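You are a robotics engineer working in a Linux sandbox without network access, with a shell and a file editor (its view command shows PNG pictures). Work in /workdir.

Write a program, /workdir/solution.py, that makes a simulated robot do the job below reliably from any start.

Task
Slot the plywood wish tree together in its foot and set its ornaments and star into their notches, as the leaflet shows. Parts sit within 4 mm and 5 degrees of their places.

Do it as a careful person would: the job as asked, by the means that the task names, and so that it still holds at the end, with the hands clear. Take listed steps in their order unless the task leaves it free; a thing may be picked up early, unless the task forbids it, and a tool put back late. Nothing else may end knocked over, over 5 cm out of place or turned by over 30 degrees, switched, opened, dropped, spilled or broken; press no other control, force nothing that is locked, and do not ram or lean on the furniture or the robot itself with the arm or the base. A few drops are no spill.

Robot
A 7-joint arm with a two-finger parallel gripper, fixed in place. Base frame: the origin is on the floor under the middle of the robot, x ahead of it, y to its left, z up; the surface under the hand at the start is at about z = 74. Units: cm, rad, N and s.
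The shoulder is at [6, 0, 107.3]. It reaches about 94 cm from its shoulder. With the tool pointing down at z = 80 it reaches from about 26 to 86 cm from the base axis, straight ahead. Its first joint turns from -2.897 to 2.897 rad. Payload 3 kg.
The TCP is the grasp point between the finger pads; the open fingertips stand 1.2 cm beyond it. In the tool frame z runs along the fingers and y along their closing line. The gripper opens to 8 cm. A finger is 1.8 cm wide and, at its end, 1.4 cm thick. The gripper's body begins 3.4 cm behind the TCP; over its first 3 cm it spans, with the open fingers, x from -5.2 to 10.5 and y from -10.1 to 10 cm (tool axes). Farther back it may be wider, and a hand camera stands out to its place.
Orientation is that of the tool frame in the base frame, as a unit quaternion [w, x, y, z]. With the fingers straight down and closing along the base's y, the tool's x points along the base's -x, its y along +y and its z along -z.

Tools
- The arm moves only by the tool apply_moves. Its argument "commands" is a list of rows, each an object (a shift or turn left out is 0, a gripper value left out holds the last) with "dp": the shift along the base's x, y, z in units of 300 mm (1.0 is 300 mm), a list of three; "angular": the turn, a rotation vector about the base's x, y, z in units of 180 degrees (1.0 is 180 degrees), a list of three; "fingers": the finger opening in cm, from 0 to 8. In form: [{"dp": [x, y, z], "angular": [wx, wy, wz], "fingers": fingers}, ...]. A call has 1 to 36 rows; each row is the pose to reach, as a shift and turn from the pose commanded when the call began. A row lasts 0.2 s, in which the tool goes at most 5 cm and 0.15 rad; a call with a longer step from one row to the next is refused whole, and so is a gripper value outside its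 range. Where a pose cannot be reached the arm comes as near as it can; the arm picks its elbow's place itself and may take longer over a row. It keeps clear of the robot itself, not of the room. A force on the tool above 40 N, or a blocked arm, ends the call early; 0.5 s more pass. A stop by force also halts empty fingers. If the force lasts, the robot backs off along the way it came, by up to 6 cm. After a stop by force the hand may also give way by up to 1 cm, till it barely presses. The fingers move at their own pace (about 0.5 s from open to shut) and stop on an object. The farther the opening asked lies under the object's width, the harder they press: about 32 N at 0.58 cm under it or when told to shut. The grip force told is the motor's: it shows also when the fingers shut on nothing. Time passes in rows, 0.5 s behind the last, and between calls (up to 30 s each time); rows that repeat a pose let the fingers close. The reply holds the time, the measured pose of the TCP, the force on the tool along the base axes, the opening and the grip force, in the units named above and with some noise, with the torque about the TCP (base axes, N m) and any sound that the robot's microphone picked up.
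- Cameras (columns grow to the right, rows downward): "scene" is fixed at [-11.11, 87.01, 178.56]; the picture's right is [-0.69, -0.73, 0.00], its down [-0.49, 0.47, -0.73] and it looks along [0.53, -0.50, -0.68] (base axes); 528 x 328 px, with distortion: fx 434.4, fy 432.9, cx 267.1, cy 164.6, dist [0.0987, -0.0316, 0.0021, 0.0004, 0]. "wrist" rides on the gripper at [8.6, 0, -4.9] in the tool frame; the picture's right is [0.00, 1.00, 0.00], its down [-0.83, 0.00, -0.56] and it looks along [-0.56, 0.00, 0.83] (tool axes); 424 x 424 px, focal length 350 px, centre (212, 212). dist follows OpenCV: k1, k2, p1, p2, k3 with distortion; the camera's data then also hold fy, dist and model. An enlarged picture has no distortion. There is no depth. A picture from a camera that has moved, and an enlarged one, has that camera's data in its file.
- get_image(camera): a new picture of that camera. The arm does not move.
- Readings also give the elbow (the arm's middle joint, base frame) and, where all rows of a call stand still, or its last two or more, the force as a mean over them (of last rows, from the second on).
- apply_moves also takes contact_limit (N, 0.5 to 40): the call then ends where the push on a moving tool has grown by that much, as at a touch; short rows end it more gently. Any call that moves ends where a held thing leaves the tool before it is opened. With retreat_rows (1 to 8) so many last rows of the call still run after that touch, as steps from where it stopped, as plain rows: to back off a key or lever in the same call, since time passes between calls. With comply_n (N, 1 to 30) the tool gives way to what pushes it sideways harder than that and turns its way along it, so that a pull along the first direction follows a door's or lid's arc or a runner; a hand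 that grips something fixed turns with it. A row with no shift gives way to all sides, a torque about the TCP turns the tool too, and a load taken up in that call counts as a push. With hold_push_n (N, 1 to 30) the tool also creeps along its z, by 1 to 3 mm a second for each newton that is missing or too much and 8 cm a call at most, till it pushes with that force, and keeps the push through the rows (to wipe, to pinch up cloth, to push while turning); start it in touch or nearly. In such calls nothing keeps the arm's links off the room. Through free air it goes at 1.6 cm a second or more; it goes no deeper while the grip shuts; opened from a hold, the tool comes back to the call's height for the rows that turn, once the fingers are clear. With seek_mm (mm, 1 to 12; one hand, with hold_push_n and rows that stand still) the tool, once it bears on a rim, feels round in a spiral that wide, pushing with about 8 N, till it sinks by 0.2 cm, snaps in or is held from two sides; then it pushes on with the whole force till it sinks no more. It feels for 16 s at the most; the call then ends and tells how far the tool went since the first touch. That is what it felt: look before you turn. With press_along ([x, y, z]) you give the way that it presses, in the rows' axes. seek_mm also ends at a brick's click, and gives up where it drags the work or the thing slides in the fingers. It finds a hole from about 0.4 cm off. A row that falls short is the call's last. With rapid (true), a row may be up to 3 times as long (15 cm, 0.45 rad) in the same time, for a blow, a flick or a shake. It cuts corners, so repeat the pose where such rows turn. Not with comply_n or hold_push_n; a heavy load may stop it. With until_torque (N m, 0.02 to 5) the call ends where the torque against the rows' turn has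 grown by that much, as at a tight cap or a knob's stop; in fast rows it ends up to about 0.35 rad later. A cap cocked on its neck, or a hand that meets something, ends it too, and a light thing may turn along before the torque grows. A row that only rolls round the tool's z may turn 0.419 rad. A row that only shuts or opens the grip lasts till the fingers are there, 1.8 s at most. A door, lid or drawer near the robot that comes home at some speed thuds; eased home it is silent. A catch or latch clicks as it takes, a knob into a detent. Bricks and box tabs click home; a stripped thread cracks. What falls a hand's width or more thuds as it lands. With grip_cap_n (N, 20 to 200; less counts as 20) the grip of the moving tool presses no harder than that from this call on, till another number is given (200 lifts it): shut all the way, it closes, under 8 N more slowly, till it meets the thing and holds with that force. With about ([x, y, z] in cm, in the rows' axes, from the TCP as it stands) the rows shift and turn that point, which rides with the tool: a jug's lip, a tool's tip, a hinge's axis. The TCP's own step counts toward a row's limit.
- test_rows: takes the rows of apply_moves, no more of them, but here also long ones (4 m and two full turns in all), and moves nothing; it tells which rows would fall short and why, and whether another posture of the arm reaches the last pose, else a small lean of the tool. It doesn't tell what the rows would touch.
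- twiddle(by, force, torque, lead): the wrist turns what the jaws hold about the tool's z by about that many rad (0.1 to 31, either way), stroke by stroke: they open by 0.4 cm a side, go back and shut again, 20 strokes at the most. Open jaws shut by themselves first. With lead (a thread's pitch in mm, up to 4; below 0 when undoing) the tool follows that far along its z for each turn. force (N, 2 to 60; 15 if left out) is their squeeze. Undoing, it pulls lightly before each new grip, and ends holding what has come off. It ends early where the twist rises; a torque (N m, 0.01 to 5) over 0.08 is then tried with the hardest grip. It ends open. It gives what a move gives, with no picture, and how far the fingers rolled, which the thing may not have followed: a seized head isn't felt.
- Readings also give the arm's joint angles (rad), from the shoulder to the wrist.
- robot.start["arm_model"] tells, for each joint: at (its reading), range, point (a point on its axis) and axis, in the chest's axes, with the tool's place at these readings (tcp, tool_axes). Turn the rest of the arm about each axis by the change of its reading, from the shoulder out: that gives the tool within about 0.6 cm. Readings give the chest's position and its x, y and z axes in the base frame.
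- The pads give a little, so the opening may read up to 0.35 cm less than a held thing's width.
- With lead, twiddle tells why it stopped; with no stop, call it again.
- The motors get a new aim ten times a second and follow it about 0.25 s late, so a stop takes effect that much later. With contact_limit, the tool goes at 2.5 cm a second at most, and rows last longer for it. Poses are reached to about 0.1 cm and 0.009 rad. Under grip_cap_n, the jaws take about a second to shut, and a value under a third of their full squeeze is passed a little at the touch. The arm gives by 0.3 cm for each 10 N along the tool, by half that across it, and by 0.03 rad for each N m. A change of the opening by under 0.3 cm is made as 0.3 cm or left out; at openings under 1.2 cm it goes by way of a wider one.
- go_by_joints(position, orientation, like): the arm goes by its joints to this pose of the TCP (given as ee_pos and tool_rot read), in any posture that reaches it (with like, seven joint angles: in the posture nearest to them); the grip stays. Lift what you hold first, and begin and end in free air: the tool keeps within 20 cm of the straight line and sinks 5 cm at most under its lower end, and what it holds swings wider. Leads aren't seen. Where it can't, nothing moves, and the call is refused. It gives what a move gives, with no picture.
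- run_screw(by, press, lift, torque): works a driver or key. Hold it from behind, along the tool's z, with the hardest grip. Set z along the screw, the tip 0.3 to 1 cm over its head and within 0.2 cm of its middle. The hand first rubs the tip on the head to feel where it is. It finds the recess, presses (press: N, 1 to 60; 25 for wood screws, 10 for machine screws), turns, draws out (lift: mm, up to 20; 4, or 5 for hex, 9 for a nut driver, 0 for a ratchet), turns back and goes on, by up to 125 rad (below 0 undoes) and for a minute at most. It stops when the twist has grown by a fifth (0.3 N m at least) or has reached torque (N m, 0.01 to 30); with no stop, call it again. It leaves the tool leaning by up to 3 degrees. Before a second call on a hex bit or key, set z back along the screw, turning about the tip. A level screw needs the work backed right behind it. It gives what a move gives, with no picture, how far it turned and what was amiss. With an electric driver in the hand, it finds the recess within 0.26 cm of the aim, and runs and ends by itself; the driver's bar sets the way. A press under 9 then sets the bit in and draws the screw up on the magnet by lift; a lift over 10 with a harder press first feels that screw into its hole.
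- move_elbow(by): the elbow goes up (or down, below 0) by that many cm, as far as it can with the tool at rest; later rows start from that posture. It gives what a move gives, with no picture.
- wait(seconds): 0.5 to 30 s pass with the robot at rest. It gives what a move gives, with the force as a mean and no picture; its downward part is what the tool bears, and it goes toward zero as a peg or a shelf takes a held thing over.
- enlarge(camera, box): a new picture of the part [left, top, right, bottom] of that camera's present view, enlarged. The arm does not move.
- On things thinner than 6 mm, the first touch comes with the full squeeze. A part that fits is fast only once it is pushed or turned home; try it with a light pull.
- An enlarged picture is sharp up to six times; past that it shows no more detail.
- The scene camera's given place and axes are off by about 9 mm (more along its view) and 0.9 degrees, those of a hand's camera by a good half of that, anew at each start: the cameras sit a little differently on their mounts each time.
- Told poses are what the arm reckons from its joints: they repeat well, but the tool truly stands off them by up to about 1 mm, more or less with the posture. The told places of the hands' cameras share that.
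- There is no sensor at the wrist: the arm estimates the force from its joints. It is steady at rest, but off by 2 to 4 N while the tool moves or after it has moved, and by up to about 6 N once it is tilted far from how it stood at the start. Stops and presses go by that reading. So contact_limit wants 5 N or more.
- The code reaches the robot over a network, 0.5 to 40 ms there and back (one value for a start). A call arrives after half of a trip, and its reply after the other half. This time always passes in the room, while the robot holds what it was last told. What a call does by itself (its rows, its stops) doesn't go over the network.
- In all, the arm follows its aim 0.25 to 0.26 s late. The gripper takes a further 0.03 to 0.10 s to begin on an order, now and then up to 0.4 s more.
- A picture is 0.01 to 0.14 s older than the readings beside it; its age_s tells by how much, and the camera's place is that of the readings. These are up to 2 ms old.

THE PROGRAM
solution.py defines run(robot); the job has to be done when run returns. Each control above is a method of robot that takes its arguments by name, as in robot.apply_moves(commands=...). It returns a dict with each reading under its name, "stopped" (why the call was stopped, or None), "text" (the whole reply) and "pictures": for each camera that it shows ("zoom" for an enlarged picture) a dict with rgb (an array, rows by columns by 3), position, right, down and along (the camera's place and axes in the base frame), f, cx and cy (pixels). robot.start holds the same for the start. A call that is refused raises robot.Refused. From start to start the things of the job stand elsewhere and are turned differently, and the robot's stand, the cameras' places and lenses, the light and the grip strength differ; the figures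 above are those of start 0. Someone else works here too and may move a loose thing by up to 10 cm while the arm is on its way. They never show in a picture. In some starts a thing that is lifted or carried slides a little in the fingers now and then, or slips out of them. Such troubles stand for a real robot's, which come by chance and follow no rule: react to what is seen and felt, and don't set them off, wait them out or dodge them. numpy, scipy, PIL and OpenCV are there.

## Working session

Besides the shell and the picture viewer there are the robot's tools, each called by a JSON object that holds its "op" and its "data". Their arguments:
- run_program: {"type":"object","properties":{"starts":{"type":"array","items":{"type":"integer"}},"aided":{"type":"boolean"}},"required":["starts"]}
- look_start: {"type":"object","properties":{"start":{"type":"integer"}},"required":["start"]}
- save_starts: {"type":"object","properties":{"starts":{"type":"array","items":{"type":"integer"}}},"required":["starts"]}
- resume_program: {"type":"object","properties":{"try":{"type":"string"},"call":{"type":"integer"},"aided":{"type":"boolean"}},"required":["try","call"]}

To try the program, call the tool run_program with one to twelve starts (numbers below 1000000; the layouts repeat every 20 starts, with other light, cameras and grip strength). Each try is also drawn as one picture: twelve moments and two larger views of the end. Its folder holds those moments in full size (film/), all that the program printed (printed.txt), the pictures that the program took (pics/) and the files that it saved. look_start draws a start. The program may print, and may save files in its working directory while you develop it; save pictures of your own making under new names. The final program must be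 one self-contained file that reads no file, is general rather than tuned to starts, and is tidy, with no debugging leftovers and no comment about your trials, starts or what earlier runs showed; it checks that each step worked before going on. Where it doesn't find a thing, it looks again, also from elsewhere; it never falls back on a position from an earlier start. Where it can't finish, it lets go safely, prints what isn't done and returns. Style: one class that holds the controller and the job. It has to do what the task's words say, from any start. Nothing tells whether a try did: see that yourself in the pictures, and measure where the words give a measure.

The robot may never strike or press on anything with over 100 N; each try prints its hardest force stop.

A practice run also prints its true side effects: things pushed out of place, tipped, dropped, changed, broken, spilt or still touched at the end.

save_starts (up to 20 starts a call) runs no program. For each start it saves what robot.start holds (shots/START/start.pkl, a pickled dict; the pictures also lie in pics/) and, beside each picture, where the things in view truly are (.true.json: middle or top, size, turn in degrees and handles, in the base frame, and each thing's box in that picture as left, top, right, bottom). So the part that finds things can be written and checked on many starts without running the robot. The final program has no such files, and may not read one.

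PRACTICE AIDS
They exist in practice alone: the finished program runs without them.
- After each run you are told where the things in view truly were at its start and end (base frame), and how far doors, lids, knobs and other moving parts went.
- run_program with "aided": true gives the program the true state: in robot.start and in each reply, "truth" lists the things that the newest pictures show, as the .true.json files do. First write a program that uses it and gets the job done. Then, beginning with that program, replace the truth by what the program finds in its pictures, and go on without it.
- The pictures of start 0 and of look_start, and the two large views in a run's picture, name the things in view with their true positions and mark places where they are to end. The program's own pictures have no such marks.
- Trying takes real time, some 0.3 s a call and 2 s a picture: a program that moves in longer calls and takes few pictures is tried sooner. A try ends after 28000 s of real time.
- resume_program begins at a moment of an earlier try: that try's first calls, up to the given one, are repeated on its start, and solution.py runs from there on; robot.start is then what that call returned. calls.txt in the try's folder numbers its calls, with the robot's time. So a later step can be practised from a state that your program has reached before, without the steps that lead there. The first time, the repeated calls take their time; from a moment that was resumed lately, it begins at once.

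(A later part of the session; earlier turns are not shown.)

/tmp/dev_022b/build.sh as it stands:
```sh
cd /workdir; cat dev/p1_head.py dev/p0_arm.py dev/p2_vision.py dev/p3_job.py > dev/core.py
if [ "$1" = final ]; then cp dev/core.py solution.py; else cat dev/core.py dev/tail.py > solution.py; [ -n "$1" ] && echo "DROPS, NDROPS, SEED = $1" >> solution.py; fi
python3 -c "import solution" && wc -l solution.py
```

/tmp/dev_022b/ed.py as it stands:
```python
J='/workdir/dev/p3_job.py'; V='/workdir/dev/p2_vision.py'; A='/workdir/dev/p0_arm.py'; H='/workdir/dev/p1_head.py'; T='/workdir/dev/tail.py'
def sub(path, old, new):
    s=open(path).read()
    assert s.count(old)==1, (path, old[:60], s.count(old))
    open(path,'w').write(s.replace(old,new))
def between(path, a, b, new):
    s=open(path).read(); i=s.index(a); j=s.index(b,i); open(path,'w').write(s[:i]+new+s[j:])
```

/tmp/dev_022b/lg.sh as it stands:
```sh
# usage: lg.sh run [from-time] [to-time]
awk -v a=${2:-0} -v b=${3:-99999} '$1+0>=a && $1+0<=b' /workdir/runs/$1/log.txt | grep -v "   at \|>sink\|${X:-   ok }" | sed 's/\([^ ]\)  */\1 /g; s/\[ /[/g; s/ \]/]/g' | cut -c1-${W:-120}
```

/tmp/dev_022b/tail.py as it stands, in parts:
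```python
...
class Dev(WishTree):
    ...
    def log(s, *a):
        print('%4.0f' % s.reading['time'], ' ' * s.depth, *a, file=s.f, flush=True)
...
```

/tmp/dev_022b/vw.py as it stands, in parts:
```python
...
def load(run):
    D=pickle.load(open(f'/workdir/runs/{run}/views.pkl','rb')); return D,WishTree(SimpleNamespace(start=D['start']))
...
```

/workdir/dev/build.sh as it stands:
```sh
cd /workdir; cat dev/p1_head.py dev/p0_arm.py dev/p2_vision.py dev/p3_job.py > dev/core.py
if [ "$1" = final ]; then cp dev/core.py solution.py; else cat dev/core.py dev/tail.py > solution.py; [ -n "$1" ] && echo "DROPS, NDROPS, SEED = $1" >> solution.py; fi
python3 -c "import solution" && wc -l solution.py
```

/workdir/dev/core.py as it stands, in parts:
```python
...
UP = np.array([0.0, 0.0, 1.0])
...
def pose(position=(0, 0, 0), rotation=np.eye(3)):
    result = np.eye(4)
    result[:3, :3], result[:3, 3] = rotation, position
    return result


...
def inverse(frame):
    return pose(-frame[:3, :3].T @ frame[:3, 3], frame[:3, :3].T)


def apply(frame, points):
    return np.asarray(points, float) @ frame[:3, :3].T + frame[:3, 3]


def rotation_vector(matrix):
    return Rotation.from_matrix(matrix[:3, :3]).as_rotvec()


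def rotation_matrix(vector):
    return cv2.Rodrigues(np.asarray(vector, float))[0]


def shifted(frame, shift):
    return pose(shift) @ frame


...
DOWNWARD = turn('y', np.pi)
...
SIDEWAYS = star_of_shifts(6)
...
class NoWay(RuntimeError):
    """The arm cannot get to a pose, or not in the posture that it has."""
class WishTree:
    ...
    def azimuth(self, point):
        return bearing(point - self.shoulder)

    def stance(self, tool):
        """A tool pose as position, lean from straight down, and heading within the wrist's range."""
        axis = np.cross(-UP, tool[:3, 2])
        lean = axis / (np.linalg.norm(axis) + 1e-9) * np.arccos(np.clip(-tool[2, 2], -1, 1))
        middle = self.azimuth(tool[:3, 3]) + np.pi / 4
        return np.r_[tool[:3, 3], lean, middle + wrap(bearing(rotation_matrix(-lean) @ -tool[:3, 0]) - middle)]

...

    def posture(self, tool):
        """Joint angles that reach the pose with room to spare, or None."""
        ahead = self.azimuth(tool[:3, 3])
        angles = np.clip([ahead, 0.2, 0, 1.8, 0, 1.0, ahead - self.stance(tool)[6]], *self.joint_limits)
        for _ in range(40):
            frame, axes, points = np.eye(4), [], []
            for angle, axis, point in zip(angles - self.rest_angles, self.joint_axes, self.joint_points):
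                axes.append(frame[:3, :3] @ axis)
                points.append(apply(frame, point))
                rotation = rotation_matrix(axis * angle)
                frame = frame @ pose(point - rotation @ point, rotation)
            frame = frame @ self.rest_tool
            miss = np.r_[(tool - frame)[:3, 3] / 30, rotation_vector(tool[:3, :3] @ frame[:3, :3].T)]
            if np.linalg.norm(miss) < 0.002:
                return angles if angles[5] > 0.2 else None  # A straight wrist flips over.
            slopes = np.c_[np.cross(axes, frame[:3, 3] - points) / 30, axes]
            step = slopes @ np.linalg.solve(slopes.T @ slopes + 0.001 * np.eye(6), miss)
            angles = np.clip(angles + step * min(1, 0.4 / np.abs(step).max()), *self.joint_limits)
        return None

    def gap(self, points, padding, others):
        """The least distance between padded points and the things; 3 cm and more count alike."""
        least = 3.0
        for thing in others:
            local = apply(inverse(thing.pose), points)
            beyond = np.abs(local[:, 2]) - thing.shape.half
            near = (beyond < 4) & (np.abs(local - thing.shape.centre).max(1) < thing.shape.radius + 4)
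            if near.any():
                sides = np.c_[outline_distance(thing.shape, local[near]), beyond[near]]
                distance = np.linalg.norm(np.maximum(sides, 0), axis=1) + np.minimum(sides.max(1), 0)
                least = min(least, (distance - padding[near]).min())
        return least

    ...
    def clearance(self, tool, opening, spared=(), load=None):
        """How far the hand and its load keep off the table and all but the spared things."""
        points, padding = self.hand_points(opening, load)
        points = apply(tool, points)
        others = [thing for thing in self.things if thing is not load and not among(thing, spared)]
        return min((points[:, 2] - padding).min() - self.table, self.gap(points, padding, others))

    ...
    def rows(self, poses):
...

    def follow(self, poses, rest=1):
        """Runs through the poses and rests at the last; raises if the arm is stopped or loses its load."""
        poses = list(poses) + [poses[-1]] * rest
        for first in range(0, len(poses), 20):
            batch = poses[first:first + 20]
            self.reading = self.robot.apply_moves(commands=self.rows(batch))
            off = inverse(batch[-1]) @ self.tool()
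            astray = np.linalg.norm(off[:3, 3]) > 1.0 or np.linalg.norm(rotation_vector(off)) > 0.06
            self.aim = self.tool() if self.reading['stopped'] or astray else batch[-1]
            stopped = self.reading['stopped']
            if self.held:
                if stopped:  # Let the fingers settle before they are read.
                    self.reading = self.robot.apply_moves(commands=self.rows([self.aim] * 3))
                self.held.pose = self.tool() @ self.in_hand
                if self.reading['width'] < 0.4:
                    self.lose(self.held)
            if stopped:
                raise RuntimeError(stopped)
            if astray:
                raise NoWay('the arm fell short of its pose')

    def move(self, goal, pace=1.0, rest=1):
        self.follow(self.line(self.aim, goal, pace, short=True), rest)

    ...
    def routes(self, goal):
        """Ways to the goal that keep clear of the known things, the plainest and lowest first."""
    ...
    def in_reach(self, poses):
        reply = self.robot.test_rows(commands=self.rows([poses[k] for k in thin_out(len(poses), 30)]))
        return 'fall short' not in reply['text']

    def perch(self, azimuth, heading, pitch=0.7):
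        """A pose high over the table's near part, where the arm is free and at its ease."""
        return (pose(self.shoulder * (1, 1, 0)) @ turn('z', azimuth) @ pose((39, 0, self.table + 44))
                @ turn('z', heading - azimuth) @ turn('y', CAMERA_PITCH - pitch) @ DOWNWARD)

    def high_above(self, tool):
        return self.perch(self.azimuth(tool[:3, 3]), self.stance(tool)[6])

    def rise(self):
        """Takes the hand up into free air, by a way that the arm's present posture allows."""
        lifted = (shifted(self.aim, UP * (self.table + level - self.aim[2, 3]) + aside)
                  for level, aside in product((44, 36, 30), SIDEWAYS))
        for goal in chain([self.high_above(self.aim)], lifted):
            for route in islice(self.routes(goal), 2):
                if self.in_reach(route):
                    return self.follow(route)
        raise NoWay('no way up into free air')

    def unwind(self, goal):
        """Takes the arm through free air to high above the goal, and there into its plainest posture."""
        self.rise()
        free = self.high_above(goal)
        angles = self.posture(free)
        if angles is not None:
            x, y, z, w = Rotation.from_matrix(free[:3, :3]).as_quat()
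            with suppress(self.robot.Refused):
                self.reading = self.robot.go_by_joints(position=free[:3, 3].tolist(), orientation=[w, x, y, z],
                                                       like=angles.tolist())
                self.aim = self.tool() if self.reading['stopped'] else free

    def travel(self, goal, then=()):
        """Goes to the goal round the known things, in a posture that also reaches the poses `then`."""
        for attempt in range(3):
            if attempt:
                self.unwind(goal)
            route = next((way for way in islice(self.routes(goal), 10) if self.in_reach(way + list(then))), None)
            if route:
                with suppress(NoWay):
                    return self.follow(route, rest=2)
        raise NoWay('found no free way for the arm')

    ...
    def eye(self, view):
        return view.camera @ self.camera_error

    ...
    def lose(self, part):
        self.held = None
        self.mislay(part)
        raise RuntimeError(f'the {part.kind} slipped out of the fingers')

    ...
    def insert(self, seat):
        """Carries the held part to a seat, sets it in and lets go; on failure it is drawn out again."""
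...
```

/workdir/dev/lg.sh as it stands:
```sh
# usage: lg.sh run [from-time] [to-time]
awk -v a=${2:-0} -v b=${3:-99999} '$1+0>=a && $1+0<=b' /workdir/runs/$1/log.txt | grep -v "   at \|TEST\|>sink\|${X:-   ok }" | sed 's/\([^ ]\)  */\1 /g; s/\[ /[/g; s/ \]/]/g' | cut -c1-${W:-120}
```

View /workdir/dev/m.png

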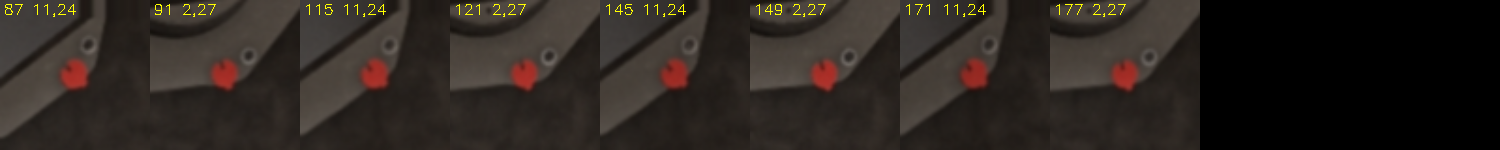

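```bash
cd /workdir; awk '$2+0>=845 && $2+0<=866' runs/023_start123/calls.txt | grep -v test_rows; python3 - <<'E'
import re,glob,numpy as np
for f in sorted(glob.glob('/workdir/runs/02[0-3]*/log.txt')):
    Q=np.array([[float(x) for x in m.split()] for m in re.findall(r' q \[([^\]]*)\]',open(f).read())])
    print(f.split('/')[-2],len(Q),'|j3|>1: %.2f >1.6: %.2f'%((abs(Q[:,2])>1).mean(),(abs(Q[:,2])>1.6).mean()),'j6<0.25: %.2f'%(Q[:,5]<.25).mean(),'|j5|>1.5 %.2f'%(abs(Q[:,4])>1.5).mean(), 'short', len(re.findall('fell short',open(f).read())), 'U',open(f).read().count('>unwind'))
E
```

```text
582 846.9 s apply_moves
583 846.9 s enlarge
586 852.4 s apply_moves
587 856.3 s apply_moves
633 859.9 s apply_moves
673 864.2 s apply_moves
020_start101 72 |j3|>1: 0.39 >1.6: 0.21 j6<0.25: 0.07 |j5|>1.5 0.00 short 0 U 0
020_start104 38 |j3|>1: 0.03 >1.6: 0.00 j6<0.25: 0.08 |j5|>1.5 0.11 short 0 U 0
020_start106 59 |j3|>1: 0.32 >1.6: 0.25 j6<0.25: 0.08 |j5|>1.5 0.03 short 1 U 1
020_start109 83 |j3|>1: 0.13 >1.6: 0.00 j6<0.25: 0.14 |j5|>1.5 0.05 short 0 U 0
020_start112 69 |j3|>1: 0.00 >1.6: 0.00 j6<0.25: 0.16 |j5|>1.5 0.00 short 0 U 0
020_start113 100 |j3|>1: 0.40 >1.6: 0.01 j6<0.25: 0.06 |j5|>1.5 0.00 short 0 U 0
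020_start114 71 |j3|>1: 0.58 >1.6: 0.52 j6<0.25: 0.10 |j5|>1.5 0.01 short 0 U 0
020_start115 70 |j3|>1: 0.00 >1.6: 0.00 j6<0.25: 0.20 |j5|>1.5 0.00 short 0 U 0
020_start116 71 |j3|>1: 0.23 >1.6: 0.08 j6<0.25: 0.21 |j5|>1.5 0.04 short 0 U 0
020_start117 83 |j3|>1: 0.18 >1.6: 0.18 j6<0.25: 0.01 |j5|>1.5 0.00 short 0 U 6
020_start118 69 |j3|>1: 0.38 >1.6: 0.09 j6<0.25: 0.25 |j5|>1.5 0.14 short 7 U 7
020_start119 67 |j3|>1: 0.19 >1.6: 0.03 j6<0.25: 0.07 |j5|>1.5 0.03 short 0 U 0
021_start104 58 |j3|>1: 0.00 >1.6: 0.00 j6<0.25: 0.09 |j5|>1.5 0.00 short 0 U 0
021_start113 96 |j3|>1: 0.74 >1.6: 0.54 j6<0.25: 0.01 |j5|>1.5 0.06 short 0 U 0
021_start117 99 |j3|>1: 0.04 >1.6: 0.00 j6<0.25: 0.13 |j5|>1.5 0.10 short 1 U 0
021_start118 68 |j3|>1: 0.32 >1.6: 0.24 j6<0.25: 0.15 |j5|>1.5 0.03 short 0 U 0
022_start120 209 |j3|>1: 0.10 >1.6: 0.06 j6<0.25: 0.00 |j5|>1.5 0.01 short 0 U 2
022_start121 56 |j3|>1: 0.36 >1.6: 0.09 j6<0.25: 0.00 |j5|>1.5 0.00 short 0 U 0
022_start122 125 |j3|>1: 0.02 >1.6: 0.00 j6<0.25: 0.00 |j5|>1.5 0.00 short 0 U 5
022_start123 100 |j3|>1: 0.15 >1.6: 0.00 j6<0.25: 0.01 |j5|>1.5 0.00 short 0 U 6
022_start124 178 |j3|>1: 0.15 >1.6: 0.01 j6<0.25: 0.02 |j5|>1.5 0.00 short 0 U 0
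022_start125 187 |j3|>1: 0.48 >1.6: 0.37 j6<0.25: 0.00 |j5|>1.5 0.03 short 0 U 5
023_start120 227 |j3|>1: 0.36 >1.6: 0.21 j6<0.25: 0.01 |j5|>1.5 0.05 short 0 U 1
023_start121 153 |j3|>1: 0.56 >1.6: 0.52 j6<0.25: 0.00 |j5|>1.5 0.01 short 0 U 1
023_start122 141 |j3|>1: 0.21 >1.6: 0.09 j6<0.25: 0.02 |j5|>1.5 0.06 short 0 U 1
023_start123 98 |j3|>1: 0.11 >1.6: 0.09 j6<0.25: 0.07 |j5|>1.5 0.07 short 0 U 16
023_start124 251 |j3|>1: 0.19 >1.6: 0.01 j6<0.25: 0.00 |j5|>1.5 0.04 short 0 U 2
023_start125 144 |j3|>1: 0.92 >1.6: 0.72 j6<0.25: 0.00 |j5|>1.5 0.09 short 0 U 0
```

```bash
cd /workdir; cat dev/core.py > solution.py; cat >> solution.py <<'E'

def run(robot):
    np.set_printoptions(precision=2, suppress=True, linewidth=200)
    def show(r, tag): print(tag, np.array(r['ee_pos']), np.array(r['joint angles']), 'elbow', r['elbow'], r['stopped'], r['width'])
    r = robot.start; show(r, 'start'); print(list(r))
    def gbj(pos, R, like, tag):
        x, y, z, w = Rotation.from_matrix(R[:3, :3]).as_quat()
        try:
            r = robot.go_by_joints(position=list(map(float, pos)), orientation=[w, x, y, z], like=like); show(r, tag); return r
        except robot.Refused as e: print(tag, 'REFUSED', e)
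    w, x, y, z = r['tool_rot']; R = Rotation.from_quat([x, y, z, w]).as_matrix()
    for by in (10, 10, -10):
        try: r = robot.move_elbow(by=by); show(r, 'elbow %d' % by); print(r['text'][:200])
        except robot.Refused as e: print('REFUSED', e)
    gbj([56.7, 16.8, 110], R, [0.3, 0.2, 0, 1.8, 0, 1, 0], 'same')
    gbj([43, 10, 118], DOWNWARD, [0.3, 0.2, 0, 1.8, 0, 1, 0], 'neutral')
    gbj([55, 10, 125], DOWNWARD, [0.3, 0.2, 0, 1.8, 0, 1, 0], 'neutral2')
E
```

```text
(no output)
```

{"op": "resume_program", "data": {"try": "023_start123", "call": 673}}

```text
start 123: the program ran to its end; ended at 867 s after 6 calls; force stops 0; side effects: wt ball0 is still touched; picture: runs/024_start123/film.png
truly, at the start (base frame, cm): tree foot middle [70.3, 11.6, 75.3], turned -179.0 degrees; light green tree panel middle [65.8, 37.7, 83.1], turned -87.0 degrees; dark green tree panel middle [66.6, -11.5, 84.9], turned -93.0 degrees; ball ornament middle [55.8, 47.7, 76.9], turned -120.0 degrees; bell ornament middle [52.5, 42.0, 76.9], turned -120.0 degrees; parcel ornament middle [49.2, 36.3, 76.9], turned -120.0 degrees; parcel ornament middle [53.1, 18.6, 76.9], turned -101.0 degrees; star ornament middle [51.8, 12.1, 77.4], turned -101.0 degrees; ball ornament middle [50.5, 5.6, 76.9], turned -101.0 degrees; bell ornament middle [49.2, -0.8, 76.9], turned -101.0 degrees; ornament holder middle [52.5, 42.0, 74.8], turned -120.0 degrees; ornament holder middle [51.2, 8.9, 74.8], turned -101.0 degrees; panel holder middle [65.8, 37.7, 75.2], turned -87.0 degrees
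truly, at the end (base frame, cm): tree foot middle [68.9, 11.8, 75.3], turned 63.0 degrees; light green tree panel middle [68.9, 11.7, 83.3], turned -117.0 degrees; dark green tree panel middle [68.9, 11.8, 85.1], turned 152.0 degrees; ball ornament middle [57.1, 18.0, 110.0], turned -19.0 degrees; bell ornament middle [60.8, 16.1, 80.5], turned -118.0 degrees; parcel ornament middle [49.2, 36.3, 76.9], turned -120.0 degrees; parcel ornament middle [53.1, 18.6, 76.9], turned -101.0 degrees; star ornament middle [51.8, 12.1, 77.4], turned -101.0 degrees; ball ornament middle [73.0, 20.0, 80.5], turned -27.0 degrees; bell ornament middle [77.0, 7.4, 80.5], turned -118.0 degrees; ornament holder middle [51.2, 8.9, 74.8], turned -101.0 degrees; panel holder middle [65.8, 37.7, 75.2], turned -87.0 degrees; ornament holder middle [52.5, 42.0, 74.8], turned -120.0 degrees; leaflet middle [92.3, 21.1, 87.3], turned -100.0 degrees
start [ 56.71  16.85 109.88] [ 2.02 -0.45 -1.76  1.92 -2.85 -0.57  1.68] elbow [19.88, -10.21, 135.08] None 4.05
['stopped', 'text', 'time', 'ee_pos', 'tool_rot', 'ft_force', 'wrist_torque', 'width', 'grasp_force', 'joint angles', 'elbow', "joints allow a turn about the tool's z of", 'chest position', 'chest axes', 'pictures', 'arm_model']
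elbow 10 [ 56.71  16.85 109.88] [ 2.02 -0.45 -1.77  1.92 -2.85 -0.57  1.68] elbow [19.88, -10.21, 135.08] None 4.05
time: 865.0
ee_pos: [56.71, 16.85, 109.88]
tool_rot: [0.382, -0.578, 0.712, 0.114]
ft_force: [-0.1, -1.8, 1.9]
wrist_torque: [-0.25, 0.06, 0.24]
width: 4.05
grasp_force: 34.9
joint angles: [2.019, -0.
elbow 10 [ 56.71  16.84 109.88] [ 2.02 -0.45 -1.77  1.92 -2.85 -0.57  1.68] elbow [19.88, -10.21, 135.08] None 4.05
time: 865.8
ee_pos: [56.71, 16.84, 109.88]
tool_rot: [0.382, -0.578, 0.712, 0.114]
ft_force: [0.1, -1.9, 2.0]
wrist_torque: [-0.24, 0.08, 0.23]
width: 4.05
grasp_force: 35.0
joint angles: [2.019, -0.4
elbow -10 [ 56.71  16.85 109.87] [ 2.02 -0.45 -1.77  1.92 -2.85 -0.57  1.68] elbow [19.88, -10.21, 135.08] None 4.05
time: 866.6
ee_pos: [56.71, 16.85, 109.87]
tool_rot: [0.382, -0.578, 0.712, 0.114]
ft_force: [0.1, -1.8, 1.9]
wrist_torque: [-0.26, 0.06, 0.23]
width: 4.05
grasp_force: 35.3
joint angles: [2.019, -0.4
same REFUSED it found no way there; nothing moved
neutral REFUSED it found no way there; nothing moved
neutral2 REFUSED it found no way there; nothing moved
```

```bash
cd /workdir; cat dev/core.py > solution.py; cat >> solution.py <<'E'

def run(robot):
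    np.set_printoptions(precision=2, suppress=True, linewidth=200)
    def show(r, tag): print(tag, np.array(r['ee_pos']), np.array(r['joint angles']), 'elbow', r['elbow'], r['stopped'], r['width'], r['time'])
    r = robot.start; show(r, 'start'); print(r["joints allow a turn about the tool's z of"])
    model = r['arm_model']; chest = pose(r['chest position'], np.transpose(r['chest axes']))
    rest = np.array(model['at']); A = np.array(model['axis']) @ chest[:3, :3].T; P = apply(chest, model['point']); T = chest @ pose(model['tcp'], np.transpose(model['tool_axes']))
    def fk(q):
        f = np.eye(4)
        for a, ax, p in zip(q - rest, A, P):
            R = rotation_matrix(ax * a); f = f @ pose(p - R @ p, R)
        return f @ T
    def gbj(q, tag):
        R = fk(q); x, y, z, w = Rotation.from_matrix(R[:3, :3]).as_quat()
        try:
            r = robot.go_by_joints(position=R[:3, 3].tolist(), orientation=[w, x, y, z], like=q.tolist()); show(r, tag); print('   want', R[:3, 3], q, R[:3, 2]); return r
        except robot.Refused as e: print(tag, 'REFUSED', e, R[:3, 3], q)
    q0 = np.array(r['joint angles']); q1 = np.array([0.3, -0.2, 0, 1.9, 0, 1.0, 0.3])
    for s in np.linspace(0, 1, 7)[1:]: gbj(q0 + s * (q1 - q0), '%.2f' % s)
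E
```

```text
(no output)
```

{"op": "resume_program", "data": {"try": "023_start123", "call": 673}}

```text
start 123: the program ran to its end; ended at 872 s after 6 calls; force stops 0; side effects: wt ball0 is still touched; picture: runs/025_start123/film.png
truly, at the start (base frame, cm): tree foot middle [70.3, 11.6, 75.3], turned -179.0 degrees; light green tree panel middle [65.8, 37.7, 83.1], turned -87.0 degrees; dark green tree panel middle [66.6, -11.5, 84.9], turned -93.0 degrees; ball ornament middle [55.8, 47.7, 76.9], turned -120.0 degrees; bell ornament middle [52.5, 42.0, 76.9], turned -120.0 degrees; parcel ornament middle [49.2, 36.3, 76.9], turned -120.0 degrees; parcel ornament middle [53.1, 18.6, 76.9], turned -101.0 degrees; star ornament middle [51.8, 12.1, 77.4], turned -101.0 degrees; ball ornament middle [50.5, 5.6, 76.9], turned -101.0 degrees; bell ornament middle [49.2, -0.8, 76.9], turned -101.0 degrees; ornament holder middle [52.5, 42.0, 74.8], turned -120.0 degrees; ornament holder middle [51.2, 8.9, 74.8], turned -101.0 degrees; panel holder middle [65.8, 37.7, 75.2], turned -87.0 degrees
truly, at the end (base frame, cm): tree foot middle [68.9, 11.8, 75.3], turned 63.0 degrees; light green tree panel middle [68.9, 11.7, 83.3], turned -117.0 degrees; dark green tree panel middle [68.9, 11.8, 85.1], turned 152.0 degrees; ball ornament middle [62.4, 17.1, 127.9], turned -89.0 degrees; bell ornament middle [60.8, 16.1, 80.5], turned -118.0 degrees; parcel ornament middle [49.2, 36.3, 76.9], turned -120.0 degrees; parcel ornament middle [53.1, 18.6, 76.9], turned -101.0 degrees; star ornament middle [51.8, 12.1, 77.4], turned -101.0 degrees; ball ornament middle [73.0, 20.0, 80.5], turned -27.0 degrees; bell ornament middle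 [77.0, 7.4, 80.5], turned -118.0 degrees
start [ 56.71  16.85 109.88] [ 2.02 -0.45 -1.76  1.92 -2.85 -0.57  1.68] elbow [19.88, -10.21, 135.08] None 4.05 864.2
[0.349, -5.236]
0.17 [ 61.89  19.79 123.52] [ 1.72 -0.4  -1.48  1.94 -2.27 -0.32  1.33] elbow [15.9, -10.21, 136.68] None 4.05 865.7
   want [ 61.86  19.76 123.54] [ 1.73 -0.41 -1.47  1.91 -2.38 -0.31  1.45] [ 0.71  0.6  -0.37]
0.33 [ 65.37  18.01 135.12] [ 1.46 -0.39 -1.19  1.91 -1.92 -0.04  1.22] elbow [12.6, -9.81, 137.82] None 4.05 866.9
   want [ 65.37  18.1  135.04] [ 1.45 -0.37 -1.18  1.91 -1.9  -0.05  1.22] [ 0.9   0.39 -0.18]
0.50 [ 66.93  14.59 141.05] [ 1.09 -0.3  -0.83  1.91 -1.39  0.18  0.97] elbow [9.5, -6.38, 139.11] None 4.05 868.3
   want [ 66.99  14.62 141.06] [ 1.16 -0.33 -0.88  1.91 -1.43  0.21  0.99] [ 0.97  0.13 -0.2 ]
0.67 [ 66.96  12.17 140.68] [ 0.83 -0.28 -0.55  1.91 -0.92  0.46  0.74] elbow [7.89, -4.3, 139.59] None 4.05 869.6
   want [ 66.97  12.17 140.68] [ 0.87 -0.28 -0.59  1.91 -0.95  0.48  0.76] [ 0.91 -0.04 -0.4 ]
0.83 [ 65.12  12.67 135.33] [ 0.56 -0.24 -0.28  1.91 -0.46  0.73  0.52] elbow [7.31, -1.8, 139.88] None 4.05 871.0
   want [ 65.15  12.73 135.31] [ 0.59 -0.24 -0.29  1.9  -0.48  0.74  0.53] [ 0.72 -0.05 -0.69]
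1.00 [ 61.15  17.03 128.17] [ 0.29 -0.2   0.01  1.9   0.    1.    0.3 ] elbow [7.69, 0.58, 139.91] None 4.05 872.3
   want [ 61.16  17.07 128.17] [ 0.3 -0.2  0.   1.9  0.   1.   0.3] [ 0.41  0.13 -0.9 ]
```

```bash
cd /workdir; cat > /tmp/e.py <<'E'
from ed import *
between(A,'    def posture(self, tool):','    def gap(self','''    def forward(self, angles):
        """The tool's pose at these joint angles, and each joint's axis and a point on it."""
        frame, axes, points = np.eye(4), [], []
        for angle, axis, point in zip(angles - self.rest_angles, self.joint_axes, self.joint_points):
            axes.append(frame[:3, :3] @ axis)
            points.append(apply(frame, point))
            rotation = rotation_matrix(axis * angle)
            frame = frame @ pose(point - rotation @ point, rotation)
        return frame @ self.rest_tool, axes, points

    def posture(self, tool):
        """Plain joint angles that reach the pose with room to spare, or None."""
        ahead = self.azimuth(tool[:3, 3])
        angles = np.clip([ahead, 0.2, 0, 1.8, 0, 1.0, ahead - self.stance(tool)[6]], *self.joint_limits)
        for _ in range(40):
            frame, axes, points = self.forward(angles)
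            miss = np.r_[(tool - frame)[:3, 3] / 30, rotation_vector(tool[:3, :3] @ frame[:3, :3].T)]
            if np.linalg.norm(miss) < 0.002:
                return angles if angles[5] > 0.2 else None  # A straight wrist flips over.
            slopes = np.c_[np.cross(axes, frame[:3, 3] - points) / 30, axes]
            step = slopes @ np.linalg.solve(slopes.T @ slopes + 0.001 * np.eye(6), miss)
            angles = np.clip(angles + step * min(1, 0.4 / np.abs(step).max()), *self.joint_limits)
        return None

''')
between(A,'    def high_above(self','    def travel(self','''    def rise(self):
        """Takes the hand up into free air, by a way that the arm's present posture allows."""
        above = self.perch(self.azimuth(self.aim[:3, 3]), self.stance(self.aim)[6])
        lifted = (shifted(self.aim, UP * (self.table + level - self.aim[2, 3]) + aside)
                  for level, aside in product((44, 36, 30), SIDEWAYS))
        for goal in chain([above], lifted):
            for route in islice(self.routes(goal), 2):
                if self.in_reach(route):
                    return self.follow(route)
        raise NoWay('no way up into free air')

    def unwind(self, goal):
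        """Takes the arm high up, and there by its joints into the plainest posture over the goal."""
        with suppress(NoWay):
            self.rise()
        start, ahead = np.array(self.reading['joint angles']), self.azimuth(goal[:3, 3])
        plain = np.clip([ahead, -0.45, 0, 2.3, 0, 1.0, ahead - self.stance(goal)[6]], *self.joint_limits)
        shares = np.linspace(0, 1, int(np.abs(plain - start).max() / 0.5) + 2)[1:, None]
        for arch in 0, 0.3, 0.6:
            postures = start + shares * (plain - start) - arch * np.sin(np.pi * shares) * np.eye(7)[3]
            tools = [self.forward(angles)[0] for angles in postures]
            if all(tool[2, 3] > min(self.table + 35, self.aim[2, 3])
                   and self.clearance(tool, 8, load=self.held) > 2.5 for tool in tools):
                with suppress(self.robot.Refused):
                    for angles, tool in zip(postures, tools):
                        x, y, z, w = Rotation.from_matrix(tool[:3, :3]).as_quat()
                        self.reading = self.robot.go_by_joints(position=tool[:3, 3].tolist(),
                                                               orientation=[w, x, y, z], like=angles.tolist())
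                        self.arrive(tool)
                return

''')
between(A,'    def follow(self','    def move(self','''    def arrive(self, goal):
        """Takes in the reply to a move; raises if the arm was stopped, fell short or lost its load."""
        off, stopped = inverse(goal) @ self.tool(), self.reading['stopped']
        astray = np.linalg.norm(off[:3, 3]) > 1.0 or np.linalg.norm(rotation_vector(off)) > 0.06
        self.aim = self.tool() if stopped or astray else goal
        if self.held:
            if stopped:  # Let the fingers settle before they are read.
                self.reading = self.robot.apply_moves(commands=self.rows([self.aim] * 3))
            self.held.pose = self.tool() @ self.in_hand
            if self.reading['width'] < 0.4:
                self.lose(self.held)
        if stopped:
            raise RuntimeError(stopped)
        if astray:
            raise NoWay('the arm fell short of its pose')

    def follow(self, poses, rest=1):
        """Runs through the poses and rests at the last for so many rows."""
        poses = list(poses) + [poses[-1]] * rest
        for first in range(0, len(poses), 20):
            batch = poses[first:first + 20]
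            self.reading = self.robot.apply_moves(commands=self.rows(batch))
            self.arrive(batch[-1])

''')
sub(A,'''        for attempt in range(3):
            if attempt:
                self.unwind(goal)
''','''        angles = self.reading['joint angles']
        twisted = not self.held and (abs(angles[2]) > 1.0 or angles[5] < 0.1)
        for attempt in range(3):
            if attempt or twisted:
                self.unwind(goal)
''')
E
PYTHONPATH=dev python3 /tmp/e.py; sh dev/build.sh; python3 - <<'E'
import sys; sys.path.insert(0,'/workdir/dev')
from vw import *
D,w=load('023_start123')
for q in ([0,-0.45,0,2.3,0,1,0],[0,-0.45,0,2.2,0,1,0],[0,-0.5,0,2.3,0,0.9,0]): 
    f=w.forward(np.array(q,float))[0]; print(f[:3,3],f[:3,2])
print(w.posture(w.perch(0,0)), w.perch(0,0)[:3,2])
E
W=170 sh dev/lg.sh 023_start120 270 800 | grep -v "detect\|examine\|rack\|holder" | head -90
```

```text
1782 solution.py
[ 53.24  -0.01 119.38] [ 0.29 -0.   -0.96]
[ 54.96  -0.01 124.82] [ 0.38 -0.   -0.92]
[ 54.15  -0.01 123.33] [ 0.43 -0.   -0.9 ]
[ 0.   -0.6   0.    2.39  0.    1.25  0.  ] [ 0.1  0.  -1. ]
 285 fit bell v55 0.77 [58.78 14.74 75.61] d0.82 r29.3
 285 >find_tree
 293 >check_seat light
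 298 >check_seat dark
 304 >drag bell 
 316 FEEL [57.17 14.93 76.73] [0.0, 0.6, -1.7] time: 319.7 ee_pos: [57.17, 14.93, 76.73] tool_rot: [-0.001, 0.0, 0.985, 0.17] ft_force: [0.0, 0.6, -1.7] wrist_torque: [-0
 323 >search 
 335 fit bell v64 0.64 [58.83 14.69 75.38] d1.50 r31.6
 335 fit bell v64 0.64 [58.83 14.69 75.38] d0.26 r1.8
 335 fit bell v64 0.64 [58.83 14.69 75.38] d0.25 r1.4
 335 >find_tree
 342 >check_seat light
 347 >check_seat dark
 354 >pick bell w0.8/18 
 383 fit bell v72 1.00 [50.78 -2.03 74.59] d0.14 r3.1
 391 >insert bell
 399 >enter bell 3.50 0.00
 416 <sink x 0.04 z -0.00 yaw 0.000 h 0.07 aim [0. 0.]
 416 fit bell v78 0.91 [67.15 11.34 78.27] d0.24 r6.5
 416 <enter 0.12
 421 >check_seat bell
 424 >drag bell 
 438 FEEL [57.71 11.54 75.69] [2.5, 4.8, 4.3] time: 444.2 ee_pos: [57.71, 11.54, 75.69] tool_rot: [0.002, -0.001, 0.984, 0.175] ft_force: [2.5, 4.8, 4.3] wrist_torque: [-
 448 >search 
 460 fit bell v82 0.90 [58.76 12.6 74.16] d0.70 r2.8
 460 fit bell v82 0.89 [58.76 12.6 74.16] d0.23 r2.4
 460 >find_tree
 468 >drag bell 
 482 FEEL [57.27 15.68 76.25] [-1.3, 0.6, 0.0] time: 485.5 ee_pos: [57.27, 15.68, 76.25] tool_rot: [-0.002, 0.002, 0.985, 0.175] ft_force: [-1.3, 0.6, 0.0] wrist_torque: 
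 489 >search 
 501 fit bell v87 0.54 [59.19 12.44 73.54] d0.91 r13.8
 501 fit bell v87 0.95 [58.88 12.25 74.17] d0.22 r2.1
 501 >find_tree
 509 >drag bell 
 523 FEEL [57.3 15.78 76.23] [0.0, -0.2, -0.8] time: 526.7 ee_pos: [57.3, 15.78, 76.23] tool_rot: [0.001, 0.002, 0.985, 0.173] ft_force: [0.0, -0.2, -0.8] wrist_torque: [
 530 >search 
 543 fit bell v92 0.96 [58.92 11.89 74.18] d0.66 r2.7
 543 >find_tree
 551 >drag bell 
 565 FEEL [57.29 14.6 76.24] [-1.0, 1.3, 1.0] time: 569.0 ee_pos: [57.29, 14.6, 76.24] tool_rot: [0.001, -0.002, 0.985, 0.173] ft_force: [-1.0, 1.3, 1.0] wrist_torque: [-
 572 >search 
 584 fit bell v97 0.89 [59.04 11. 74.13] d0.60 r1.8
 584 fit bell v97 0.89 [59.04 11. 74.13] d0.22 r2.3
 584 >find_tree
 592 >turn_tree -1.05 
 639 <turn_tree 1.0
 639 >search 
 650 fit bell v104 0.94 [59. 10.98 74.23] d0.79 r0.8
 650 >drag bell 
 666 FEEL [59.65 8.17 76.29] [0.9, 5.9, 6.1] time: 672.3 ee_pos: [59.65, 8.17, 76.29] tool_rot: [0.079, -0.512, 0.828, 0.213] ft_force: [0.9, 5.9, 6.1] wrist_torque: [-0.
 676 >search 
 690 fit bell v107 0.67 [59.04 6.58 74.01] d0.66 r2.4
 690 fit bell v107 0.67 [59.04 6.57 74.01] d0.27 r5.6
 690 fit bell v107 0.67 [59.04 6.57 74.01] d0.34 r5.2
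 690 >find_tree
 698 >drag bell 
 713 FEEL [58.23 3.41 75.75] [-1.9, 3.3, 5.7] time: 718.8 ee_pos: [58.23, 3.41, 75.75] tool_rot: [-0.151, 0.491, 0.853, 0.088] ft_force: [-1.9, 3.3, 5.7] wrist_torque: [-
 722 >search 
 736 fit bell v112 0.97 [58.99 4.16 74.27] d0.59 r1.7
 736 >find_tree
 746 >drag bell 
 762 FEEL [57.5 11.45 75.81] [1.1, -1.1, 0.2] time: 768.0 ee_pos: [57.5, 11.45, 75.81] tool_rot: [-0.015, 0.706, -0.671, -0.225] ft_force: [1.1, -1.1, 0.2] wrist_torque: 
 771 >search 
 787 fit bell v117 0.74 [58.38 4.77 74.11] d0.67 r2.1
 787 fit bell v117 0.74 [58.38 4.77 74.11] d0.13 r2.4
 787 fit bell v117 0.73 [58.38 4.77 74.12] d0.23 r2.0
 787 >find_tree
 795 >pick bell w4.2/116 
```

```bash
cd /workdir; awk '$2+0>=478 && $2+0<=489' runs/023_start120/calls.txt; awk '$1+0>=468 && $1+0<=490' runs/023_start120/log.txt | cut -c1-260; python3 dev/vw.py x 023_start120:55 023_start120:82 023_start120:87 023_start120:104
```

```text
345 478.9 s apply_moves
346 481.8 s apply_moves
347 485.5 s apply_moves
348 486.6 s apply_moves
349 488.7 s apply_moves
350 488.9 s test_rows
 468     at [56.84 11.13 99.57] e [-0.02 -0.04  0.02] [-7  6 -2] F [-0.5, 2.6, -1.3] w 8.01 q [ 0.77 -0.09 -0.57  2.45  0.19  0.52 -0.68] 
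 468     ok foot+ v85 0.89 [67.82 20.78 75.11] d0.11 r0.1
 468     ok foot+ v85 0.89 [67.82 20.78 75.11] d0.04 r0.0
 468  >drag bell  
 479     at [57.2  15.34 80.29] e [-0.03 -0.07  0.05] [ 3  6 -2] F [-1.0, 1.9, -0.6] w 0.0 q [ 0.7   0.5  -0.44  2.22  1.06  0.64 -0.61] 
 482     at [57.22 16.73 76.49] e [-0.01 -0.05  0.  ] [ 3  6 -2] F [-0.9, 1.1, -0.1] w 0.0 q [ 0.7   0.6  -0.4   2.17  1.17  0.61 -0.67] 
 482   FEEL [57.27 15.68 76.25] [-1.3, 0.6, 0.0] time: 485.5 ee_pos: [57.27, 15.68, 76.25] tool_rot: [-0.002, 0.002, 0.985, 0.175] ft_force: [-1.3, 0.6, 0.0] wrist_torque: [-0.13, 0.27, -0.01] width: 0.0 grasp_force: 0.1 joint angles: [0.682, 0.607,
 489     at [57.32 14.38 80.58] e [0.03 0.03 0.05] [0 0 0] F [-0.5, 1.7, -3.0] w 0.0 q [ 0.7   0.49 -0.46  2.23  1.05  0.65 -0.61] 
 489  >search 
```

View /workdir/dev/m.png

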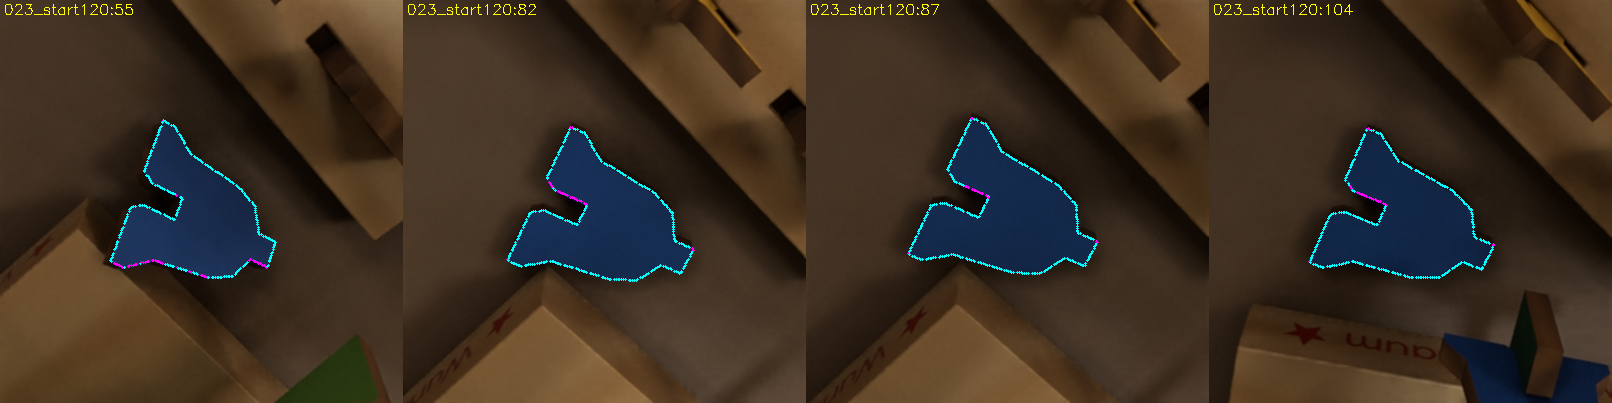

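```bash
cd /workdir; cat dev/core.py > solution.py; cat >> solution.py <<'E'

def run(robot):
    ys = [0] * 8 + list(-5 * (1 - np.cos(np.arange(1, 21) * np.pi / 20)) / 2)
    r = robot.apply_moves(commands=[dict(dp=[0, y / 30, 0], fingers=0.0) for y in ys], hold_push_n=6, press_along=[0, 0, -1])
    print(r['text'], r['stopped'])
    r = robot.apply_moves(commands=[dict(dp=[0, 0, 0], fingers=0.0)] * 2)
    print(r['text'][:200], r['stopped'])
E
```

```text
(no output)
```

{"op": "resume_program", "data": {"try": "023_start120", "call": 346}}

```text
start 120: the program ran to its end; ended at 486 s after 2 calls; force stops 2, the hardest at 40 N; side effects: wt bell0 is still touched; picture: runs/026_start120/film.png
truly, at the start (base frame, cm): tree foot middle [67.9, 20.8, 75.3], turned -4.0 degrees; light green tree panel middle [62.6, 51.1, 83.1], turned -70.0 degrees; dark green tree panel middle [64.0, -5.6, 84.9], turned -69.0 degrees; ball ornament middle [39.8, 40.1, 76.9], turned -52.0 degrees; bell ornament middle [43.9, 34.9, 76.9], turned -52.0 degrees; parcel ornament middle [48.0, 29.7, 76.9], turned -52.0 degrees; parcel ornament middle [52.8, 17.6, 76.9], turned -95.0 degrees; star ornament middle [52.2, 11.0, 77.4], turned -95.0 degrees; ball ornament middle [51.6, 4.5, 76.9], turned -95.0 degrees; bell ornament middle [50.9, -2.1, 76.9], turned -95.0 degrees; ornament holder middle [43.9, 34.9, 74.8], turned -52.0 degrees; ornament holder middle [51.9, 7.7, 74.8], turned -95.0 degrees; panel holder middle [62.6, 51.1, 75.2], turned -70.0 degrees
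truly, at the end (base frame, cm): tree foot middle [67.9, 20.8, 75.3], turned -4.0 degrees; light green tree panel middle [67.9, 20.8, 83.3], turned -4.0 degrees; dark green tree panel middle [67.9, 20.8, 85.1], turned -94.0 degrees; ball ornament middle [39.7, 40.0, 76.9], turned -52.0 degrees; bell ornament middle [58.3, 14.7, 74.3], turned -164.0 degrees; parcel ornament middle [47.9, 29.7, 76.9], turned -51.0 degrees; parcel ornament middle [52.8, 17.6, 76.9], turned -96.0 degrees; star ornament middle [52.1, 10.8, 77.4], turned -97.0 degrees; ball ornament middle [51.4, 4.5, 76.9], turned -96.0 degrees; bell ornament middle [67.3, 11.6, 80.5], turned 176.0 degrees; ornament holder middle [51.8, 7.7, 74.8], turned -96.0 degrees; ornament holder middle [43.8, 34.8, 74.8], turned -52.0 degrees; panel holder middle [63.9, -5.7, 75.2], turned -69.0 degrees; leaflet middle [87.3, 33.3, 87.3], turned -89.0 degrees; panel holder middle [62.6, 51.1, 75.2], turned -70.0 degrees
time: 485.0
ee_pos: [57.2, 16.41, 76.24]
tool_rot: [-0.002, 0.002, 0.984, 0.176]
ft_force: [-1.5, 2.0, -1.3]
wrist_torque: [-0.22, 0.05, 0.0]
width: 0.0
grasp_force: 0.1
joint angles: [0.691, 0.609, -0.396, 2.168, 1.171, 0.606, -0.677]
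elbow: [26.8, 13.0, 128.9]
joints allow a turn about the tool's z of: [2.793, -4.538]
chest position: [0.0, 0.0, 107.3]
chest axes: [[1.0, 0.0, 0.0], [0.0, 1.0, 0.0], [0.0, 0.0, 1.0]]
stops so far: 2, the hardest at 40 N
stopped in row 14: the force on the tool passed its limit at 40 N (the readings are from after the stop); the commanded pose is now the measured one stopped in row 14: the force on the tool passed its limit at 40 N (the readings are from after the stop); the commanded pose is now the measured one
time: 486.0
ee_pos: [57.2, 16.41, 76.24]
tool_rot: [-0.002, 0.002, 0.984, 0.176]
ft_force: [-1.3, 1.9, -1.3]
mean force: [-1.46, 2.05, -1.31]
wrist_torque: [-0.22, 0.09, 0.0]
width: 0.0
grasp_force: 0 None
```

```bash
cd /workdir; cat dev/core.py > solution.py; cat >> solution.py <<'E'

def run(robot):
    def go(d, n=2, **k):
        r = robot.apply_moves(commands=[dict(dp=[x / 30 for x in d], fingers=0.0)] * n, **k); print(d, r['ee_pos'], r['ft_force'], r['wrist_torque'], r['stopped'])
    go([0, 0, 0])
    for k in range(5): go([0, 0, -0.1])
    for k in range(8): go([0, -0.2, 0])
    robot.get_image(camera='wrist'); robot.enlarge(camera='wrist', box=[120, 230, 300, 410])
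E
```

```text
(no output)
```

{"op": "resume_program", "data": {"try": "023_start120", "call": 346}}

```text
start 120: the program ran to its end; ended at 495 s after 16 calls; force stops 1, the hardest at 40 N; side effects: wt bell0 is still touched; picture: runs/027_start120/film.png
truly, at the start (base frame, cm): tree foot middle [67.9, 20.8, 75.3], turned -4.0 degrees; light green tree panel middle [62.6, 51.1, 83.1], turned -70.0 degrees; dark green tree panel middle [64.0, -5.6, 84.9], turned -69.0 degrees; ball ornament middle [39.8, 40.1, 76.9], turned -52.0 degrees; bell ornament middle [43.9, 34.9, 76.9], turned -52.0 degrees; parcel ornament middle [48.0, 29.7, 76.9], turned -52.0 degrees; parcel ornament middle [52.8, 17.6, 76.9], turned -95.0 degrees; star ornament middle [52.2, 11.0, 77.4], turned -95.0 degrees; ball ornament middle [51.6, 4.5, 76.9], turned -95.0 degrees; bell ornament middle [50.9, -2.1, 76.9], turned -95.0 degrees; ornament holder middle [43.9, 34.9, 74.8], turned -52.0 degrees; ornament holder middle [51.9, 7.7, 74.8], turned -95.0 degrees; panel holder middle [62.6, 51.1, 75.2], turned -70.0 degrees
truly, at the end (base frame, cm): tree foot middle [67.9, 20.8, 75.3], turned -4.0 degrees; light green tree panel middle [67.9, 20.8, 83.3], turned -4.0 degrees; dark green tree panel middle [67.9, 20.8, 85.1], turned -94.0 degrees; ball ornament middle [39.7, 40.0, 76.9], turned -52.0 degrees; bell ornament middle [58.3, 14.5, 74.3], turned -164.0 degrees; parcel ornament middle [47.9, 29.7, 76.9], turned -51.0 degrees; parcel ornament middle [52.8, 17.6, 76.9], turned -96.0 degrees; star ornament middle [52.1, 10.8, 77.4], turned -97.0 degrees; ball ornament middle [51.4, 4.5, 76.9], turned -96.0 degrees; ornament holder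 middle [51.8, 7.7, 74.8], turned -96.0 degrees; panel holder middle [63.9, -5.7, 75.2], turned -69.0 degrees; ornament holder middle [43.8, 34.8, 74.8], turned -52.0 degrees; leaflet middle [87.3, 33.3, 87.3], turned -89.0 degrees; panel holder middle [62.6, 51.1, 75.2], turned -70.0 degrees
[0, 0, 0] [57.21, 16.72, 76.52] [-0.9, 1.1, -0.1] [-0.08, -0.05, 0.03] None
[0, 0, -0.1] [57.21, 16.72, 76.42] [-0.7, 1.2, -0.5] [-0.04, -0.02, 0.05] None
[0, 0, -0.1] [57.22, 16.73, 76.3] [-0.2, 1.9, -1.1] [-0.07, 0.07, 0.07] None
[0, 0, -0.1] [57.21, 16.71, 76.2] [0.4, 2.1, -0.8] [-0.13, 0.22, 0.14] None
[0, 0, -0.1] [57.22, 16.72, 76.19] [-0.1, 2.5, 1.8] [-0.16, 0.2, 0.17] None
[0, 0, -0.1] [57.22, 16.72, 76.19] [-1.2, 2.4, 4.5] [-0.19, 0.21, 0.15] None
[0, -0.2, 0] [57.22, 16.68, 76.19] [-0.1, 4.8, 4.4] [-0.13, 0.23, 0.18] None
[0, -0.2, 0] [57.24, 16.49, 76.2] [-0.9, 5.8, 4.8] [-0.35, 0.22, 0.12] None
[0, -0.2, 0] [57.22, 16.26, 76.26] [-0.7, 0.5, 0.2] [-0.11, 0.14, 0.05] stopped in row 2: the force on the tool passed its limit at 40 N (the readings are from after the stop); the commanded pose is now the measured one
[0, -0.2, 0] [57.22, 16.1, 76.24] [0.5, 0.5, -1.2] [-0.11, 0.22, 0.01] None
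[0, -0.2, 0] [57.29, 15.88, 76.23] [-0.4, 1.3, -1.9] [-0.15, 0.15, -0.11] None
[0, -0.2, 0] [57.28, 15.75, 76.26] [-0.7, 1.9, -1.8] [-0.17, 0.1, -0.08] None
[0, -0.2, 0] [57.24, 15.54, 76.26] [-0.3, 2.9, -1.8] [-0.29, 0.17, -0.09] None
[0, -0.2, 0] [57.28, 15.27, 76.25] [-1.7, 2.0, -1.6] [-0.22, 0.09, -0.09] None
```

```bash
cd /workdir; awk '$1+0>=1262 && $1+0<=1305' runs/023_start120/log.txt | grep -v TEST | cut -c1-190 | tail -32
```

```text
1273     at [73.92  0.14 79.25] e [-0.02  0.01  0.08] [3 5 2] F [-0.2, 0.4, 0.3] w 5.19 q [-0.17  0.79  0.19  1.66 -0.2   0.72  1.86] 
1273     ok ball v169 1.00 [74.24  2.18 74.22] d0.15 r0.2
1274     at [73.84  0.27 78.28] e [-0.07  0.    0.03] [6 4 3] F [0.2, 0.0, 0.4] w 5.19 
1276     at [73.9   0.27 76.5 ] e [-0.01  0.01  0.05] [6 4 3] F [-0.2, 0.7, 0.2] w 5.19 
1277     at [73.88  0.28 75.61] e [-0.03  0.03  0.06] [6 4 3] F [-1.4, 0.9, 0.6] w 5.19 
1279     at [73.95  0.26 75.21] e [0.04 0.01 0.26] [2 0 0] F [-0.6, 0.3, 4.4] w 5.19 q [-0.16  0.88  0.18  1.62 -0.23  0.66  1.88] 
1280     at [73.88  0.24 75.28] e [-0.03 -0.01  0.01] [3 2 0] F [-1.0, 0.2, -0.9] w 5.19 
1282     at [73.87  0.25 75.27] e [-0.04 -0.    0.  ] [3 2 0] F [-1.0, 0.2, -1.0] w 4.07 
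1284     at [73.92  0.25 77.83] e [ 0.01 -0.    0.06] [3 2 0] F [0.5, -0.3, -3.0] w 4.07 q [-0.17  0.82  0.19  1.65 -0.21  0.69  1.87] 
1284   fit ball v170 0.99 [74.08  2.17 77.  ] d0.20 r2.1
1284  >put_down
1286     at [74.05  0.15 77.59] e [ 0.   -0.04  0.02] [ 3 -2  4] F [0.2, 0.8, -2.6] w 4.07 
1286   >sink  2.00 -0.30
1288      at [74.05  0.13 77.06] e [ 0.   -0.06 -0.01] [ 3 -2  4] F [-1.2, 0.4, -0.5] w 4.07 
1289      at [74.04  0.14 76.59] e [-0.01 -0.05  0.02] [ 3 -2  4] F [-0.1, -0.4, -0.1] w 4.07 
1290      at [73.99  0.23 76.14] e [-0.06 -0.    0.02] [ 3 -2  0] F [0.1, 0.5, -0.8] w 4.07 
1292      at [73.97  0.24 75.94] e [-0.08  0.01  0.07] [ 3 -2  0] F [-0.5, 0.9, 0.2] w 4.07 
1293      at [73.97  0.23 75.66] e [-0.08 -0.    0.04] [ 3 -2  0] F [0.4, -1.0, 0.7] w 4.07 
1294      at [73.97  0.2  75.45] e [-0.08 -0.03  0.08] [ 3 -2  0] F [0.7, 0.4, 0.9] w 4.07 
1296      at [73.97  0.2  75.23] e [-0.08 -0.03  0.11] [ 5 -1  0] F [0.7, -0.8, -1.1] w 4.07 
1296    !! sink stopped in row 3: the force on the tool passed its limit at 40 N (the readings are from after the stop); the commanded pose is now the measured one
1296  >put_down
1298     at [74.01  0.22 77.55] e [-0.04  0.02 -0.02] [-1  3 -4] F [0.5, 0.2, -0.6] w 4.07 
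1298   >sink  2.00 -0.30
1299      at [73.98  0.18 77.06] e [-0.07 -0.02 -0.01] [-1  3 -4] F [0.8, 0.7, -0.1] w 4.07 
1300      at [73.99  0.2  76.59] e [-0.06 -0.    0.02] [-1  3 -4] F [1.3, -0.4, -0.1] w 4.07 
1302      at [74.14  0.2  76.08] e [ 0.04 -0.01 -0.04] [-2  2  1] F [-0.1, 1.5, 0.1] w 4.07 
1303      at [74.12  0.21 75.89] e [ 0.02 -0.    0.02] [-2  2  1] F [0.3, 0.6, 0.5] w 4.07 
1304      at [74.15  0.2  75.61] e [ 0.05 -0.01 -0.01] [-2  2  1] F [0.3, 1.5, 0.9] w 4.07 
1305      at [74.12  0.18 75.34] e [ 0.02 -0.03 -0.03] [-2  2  1] F [-0.8, -0.4, 1.1] w 4.07 
```

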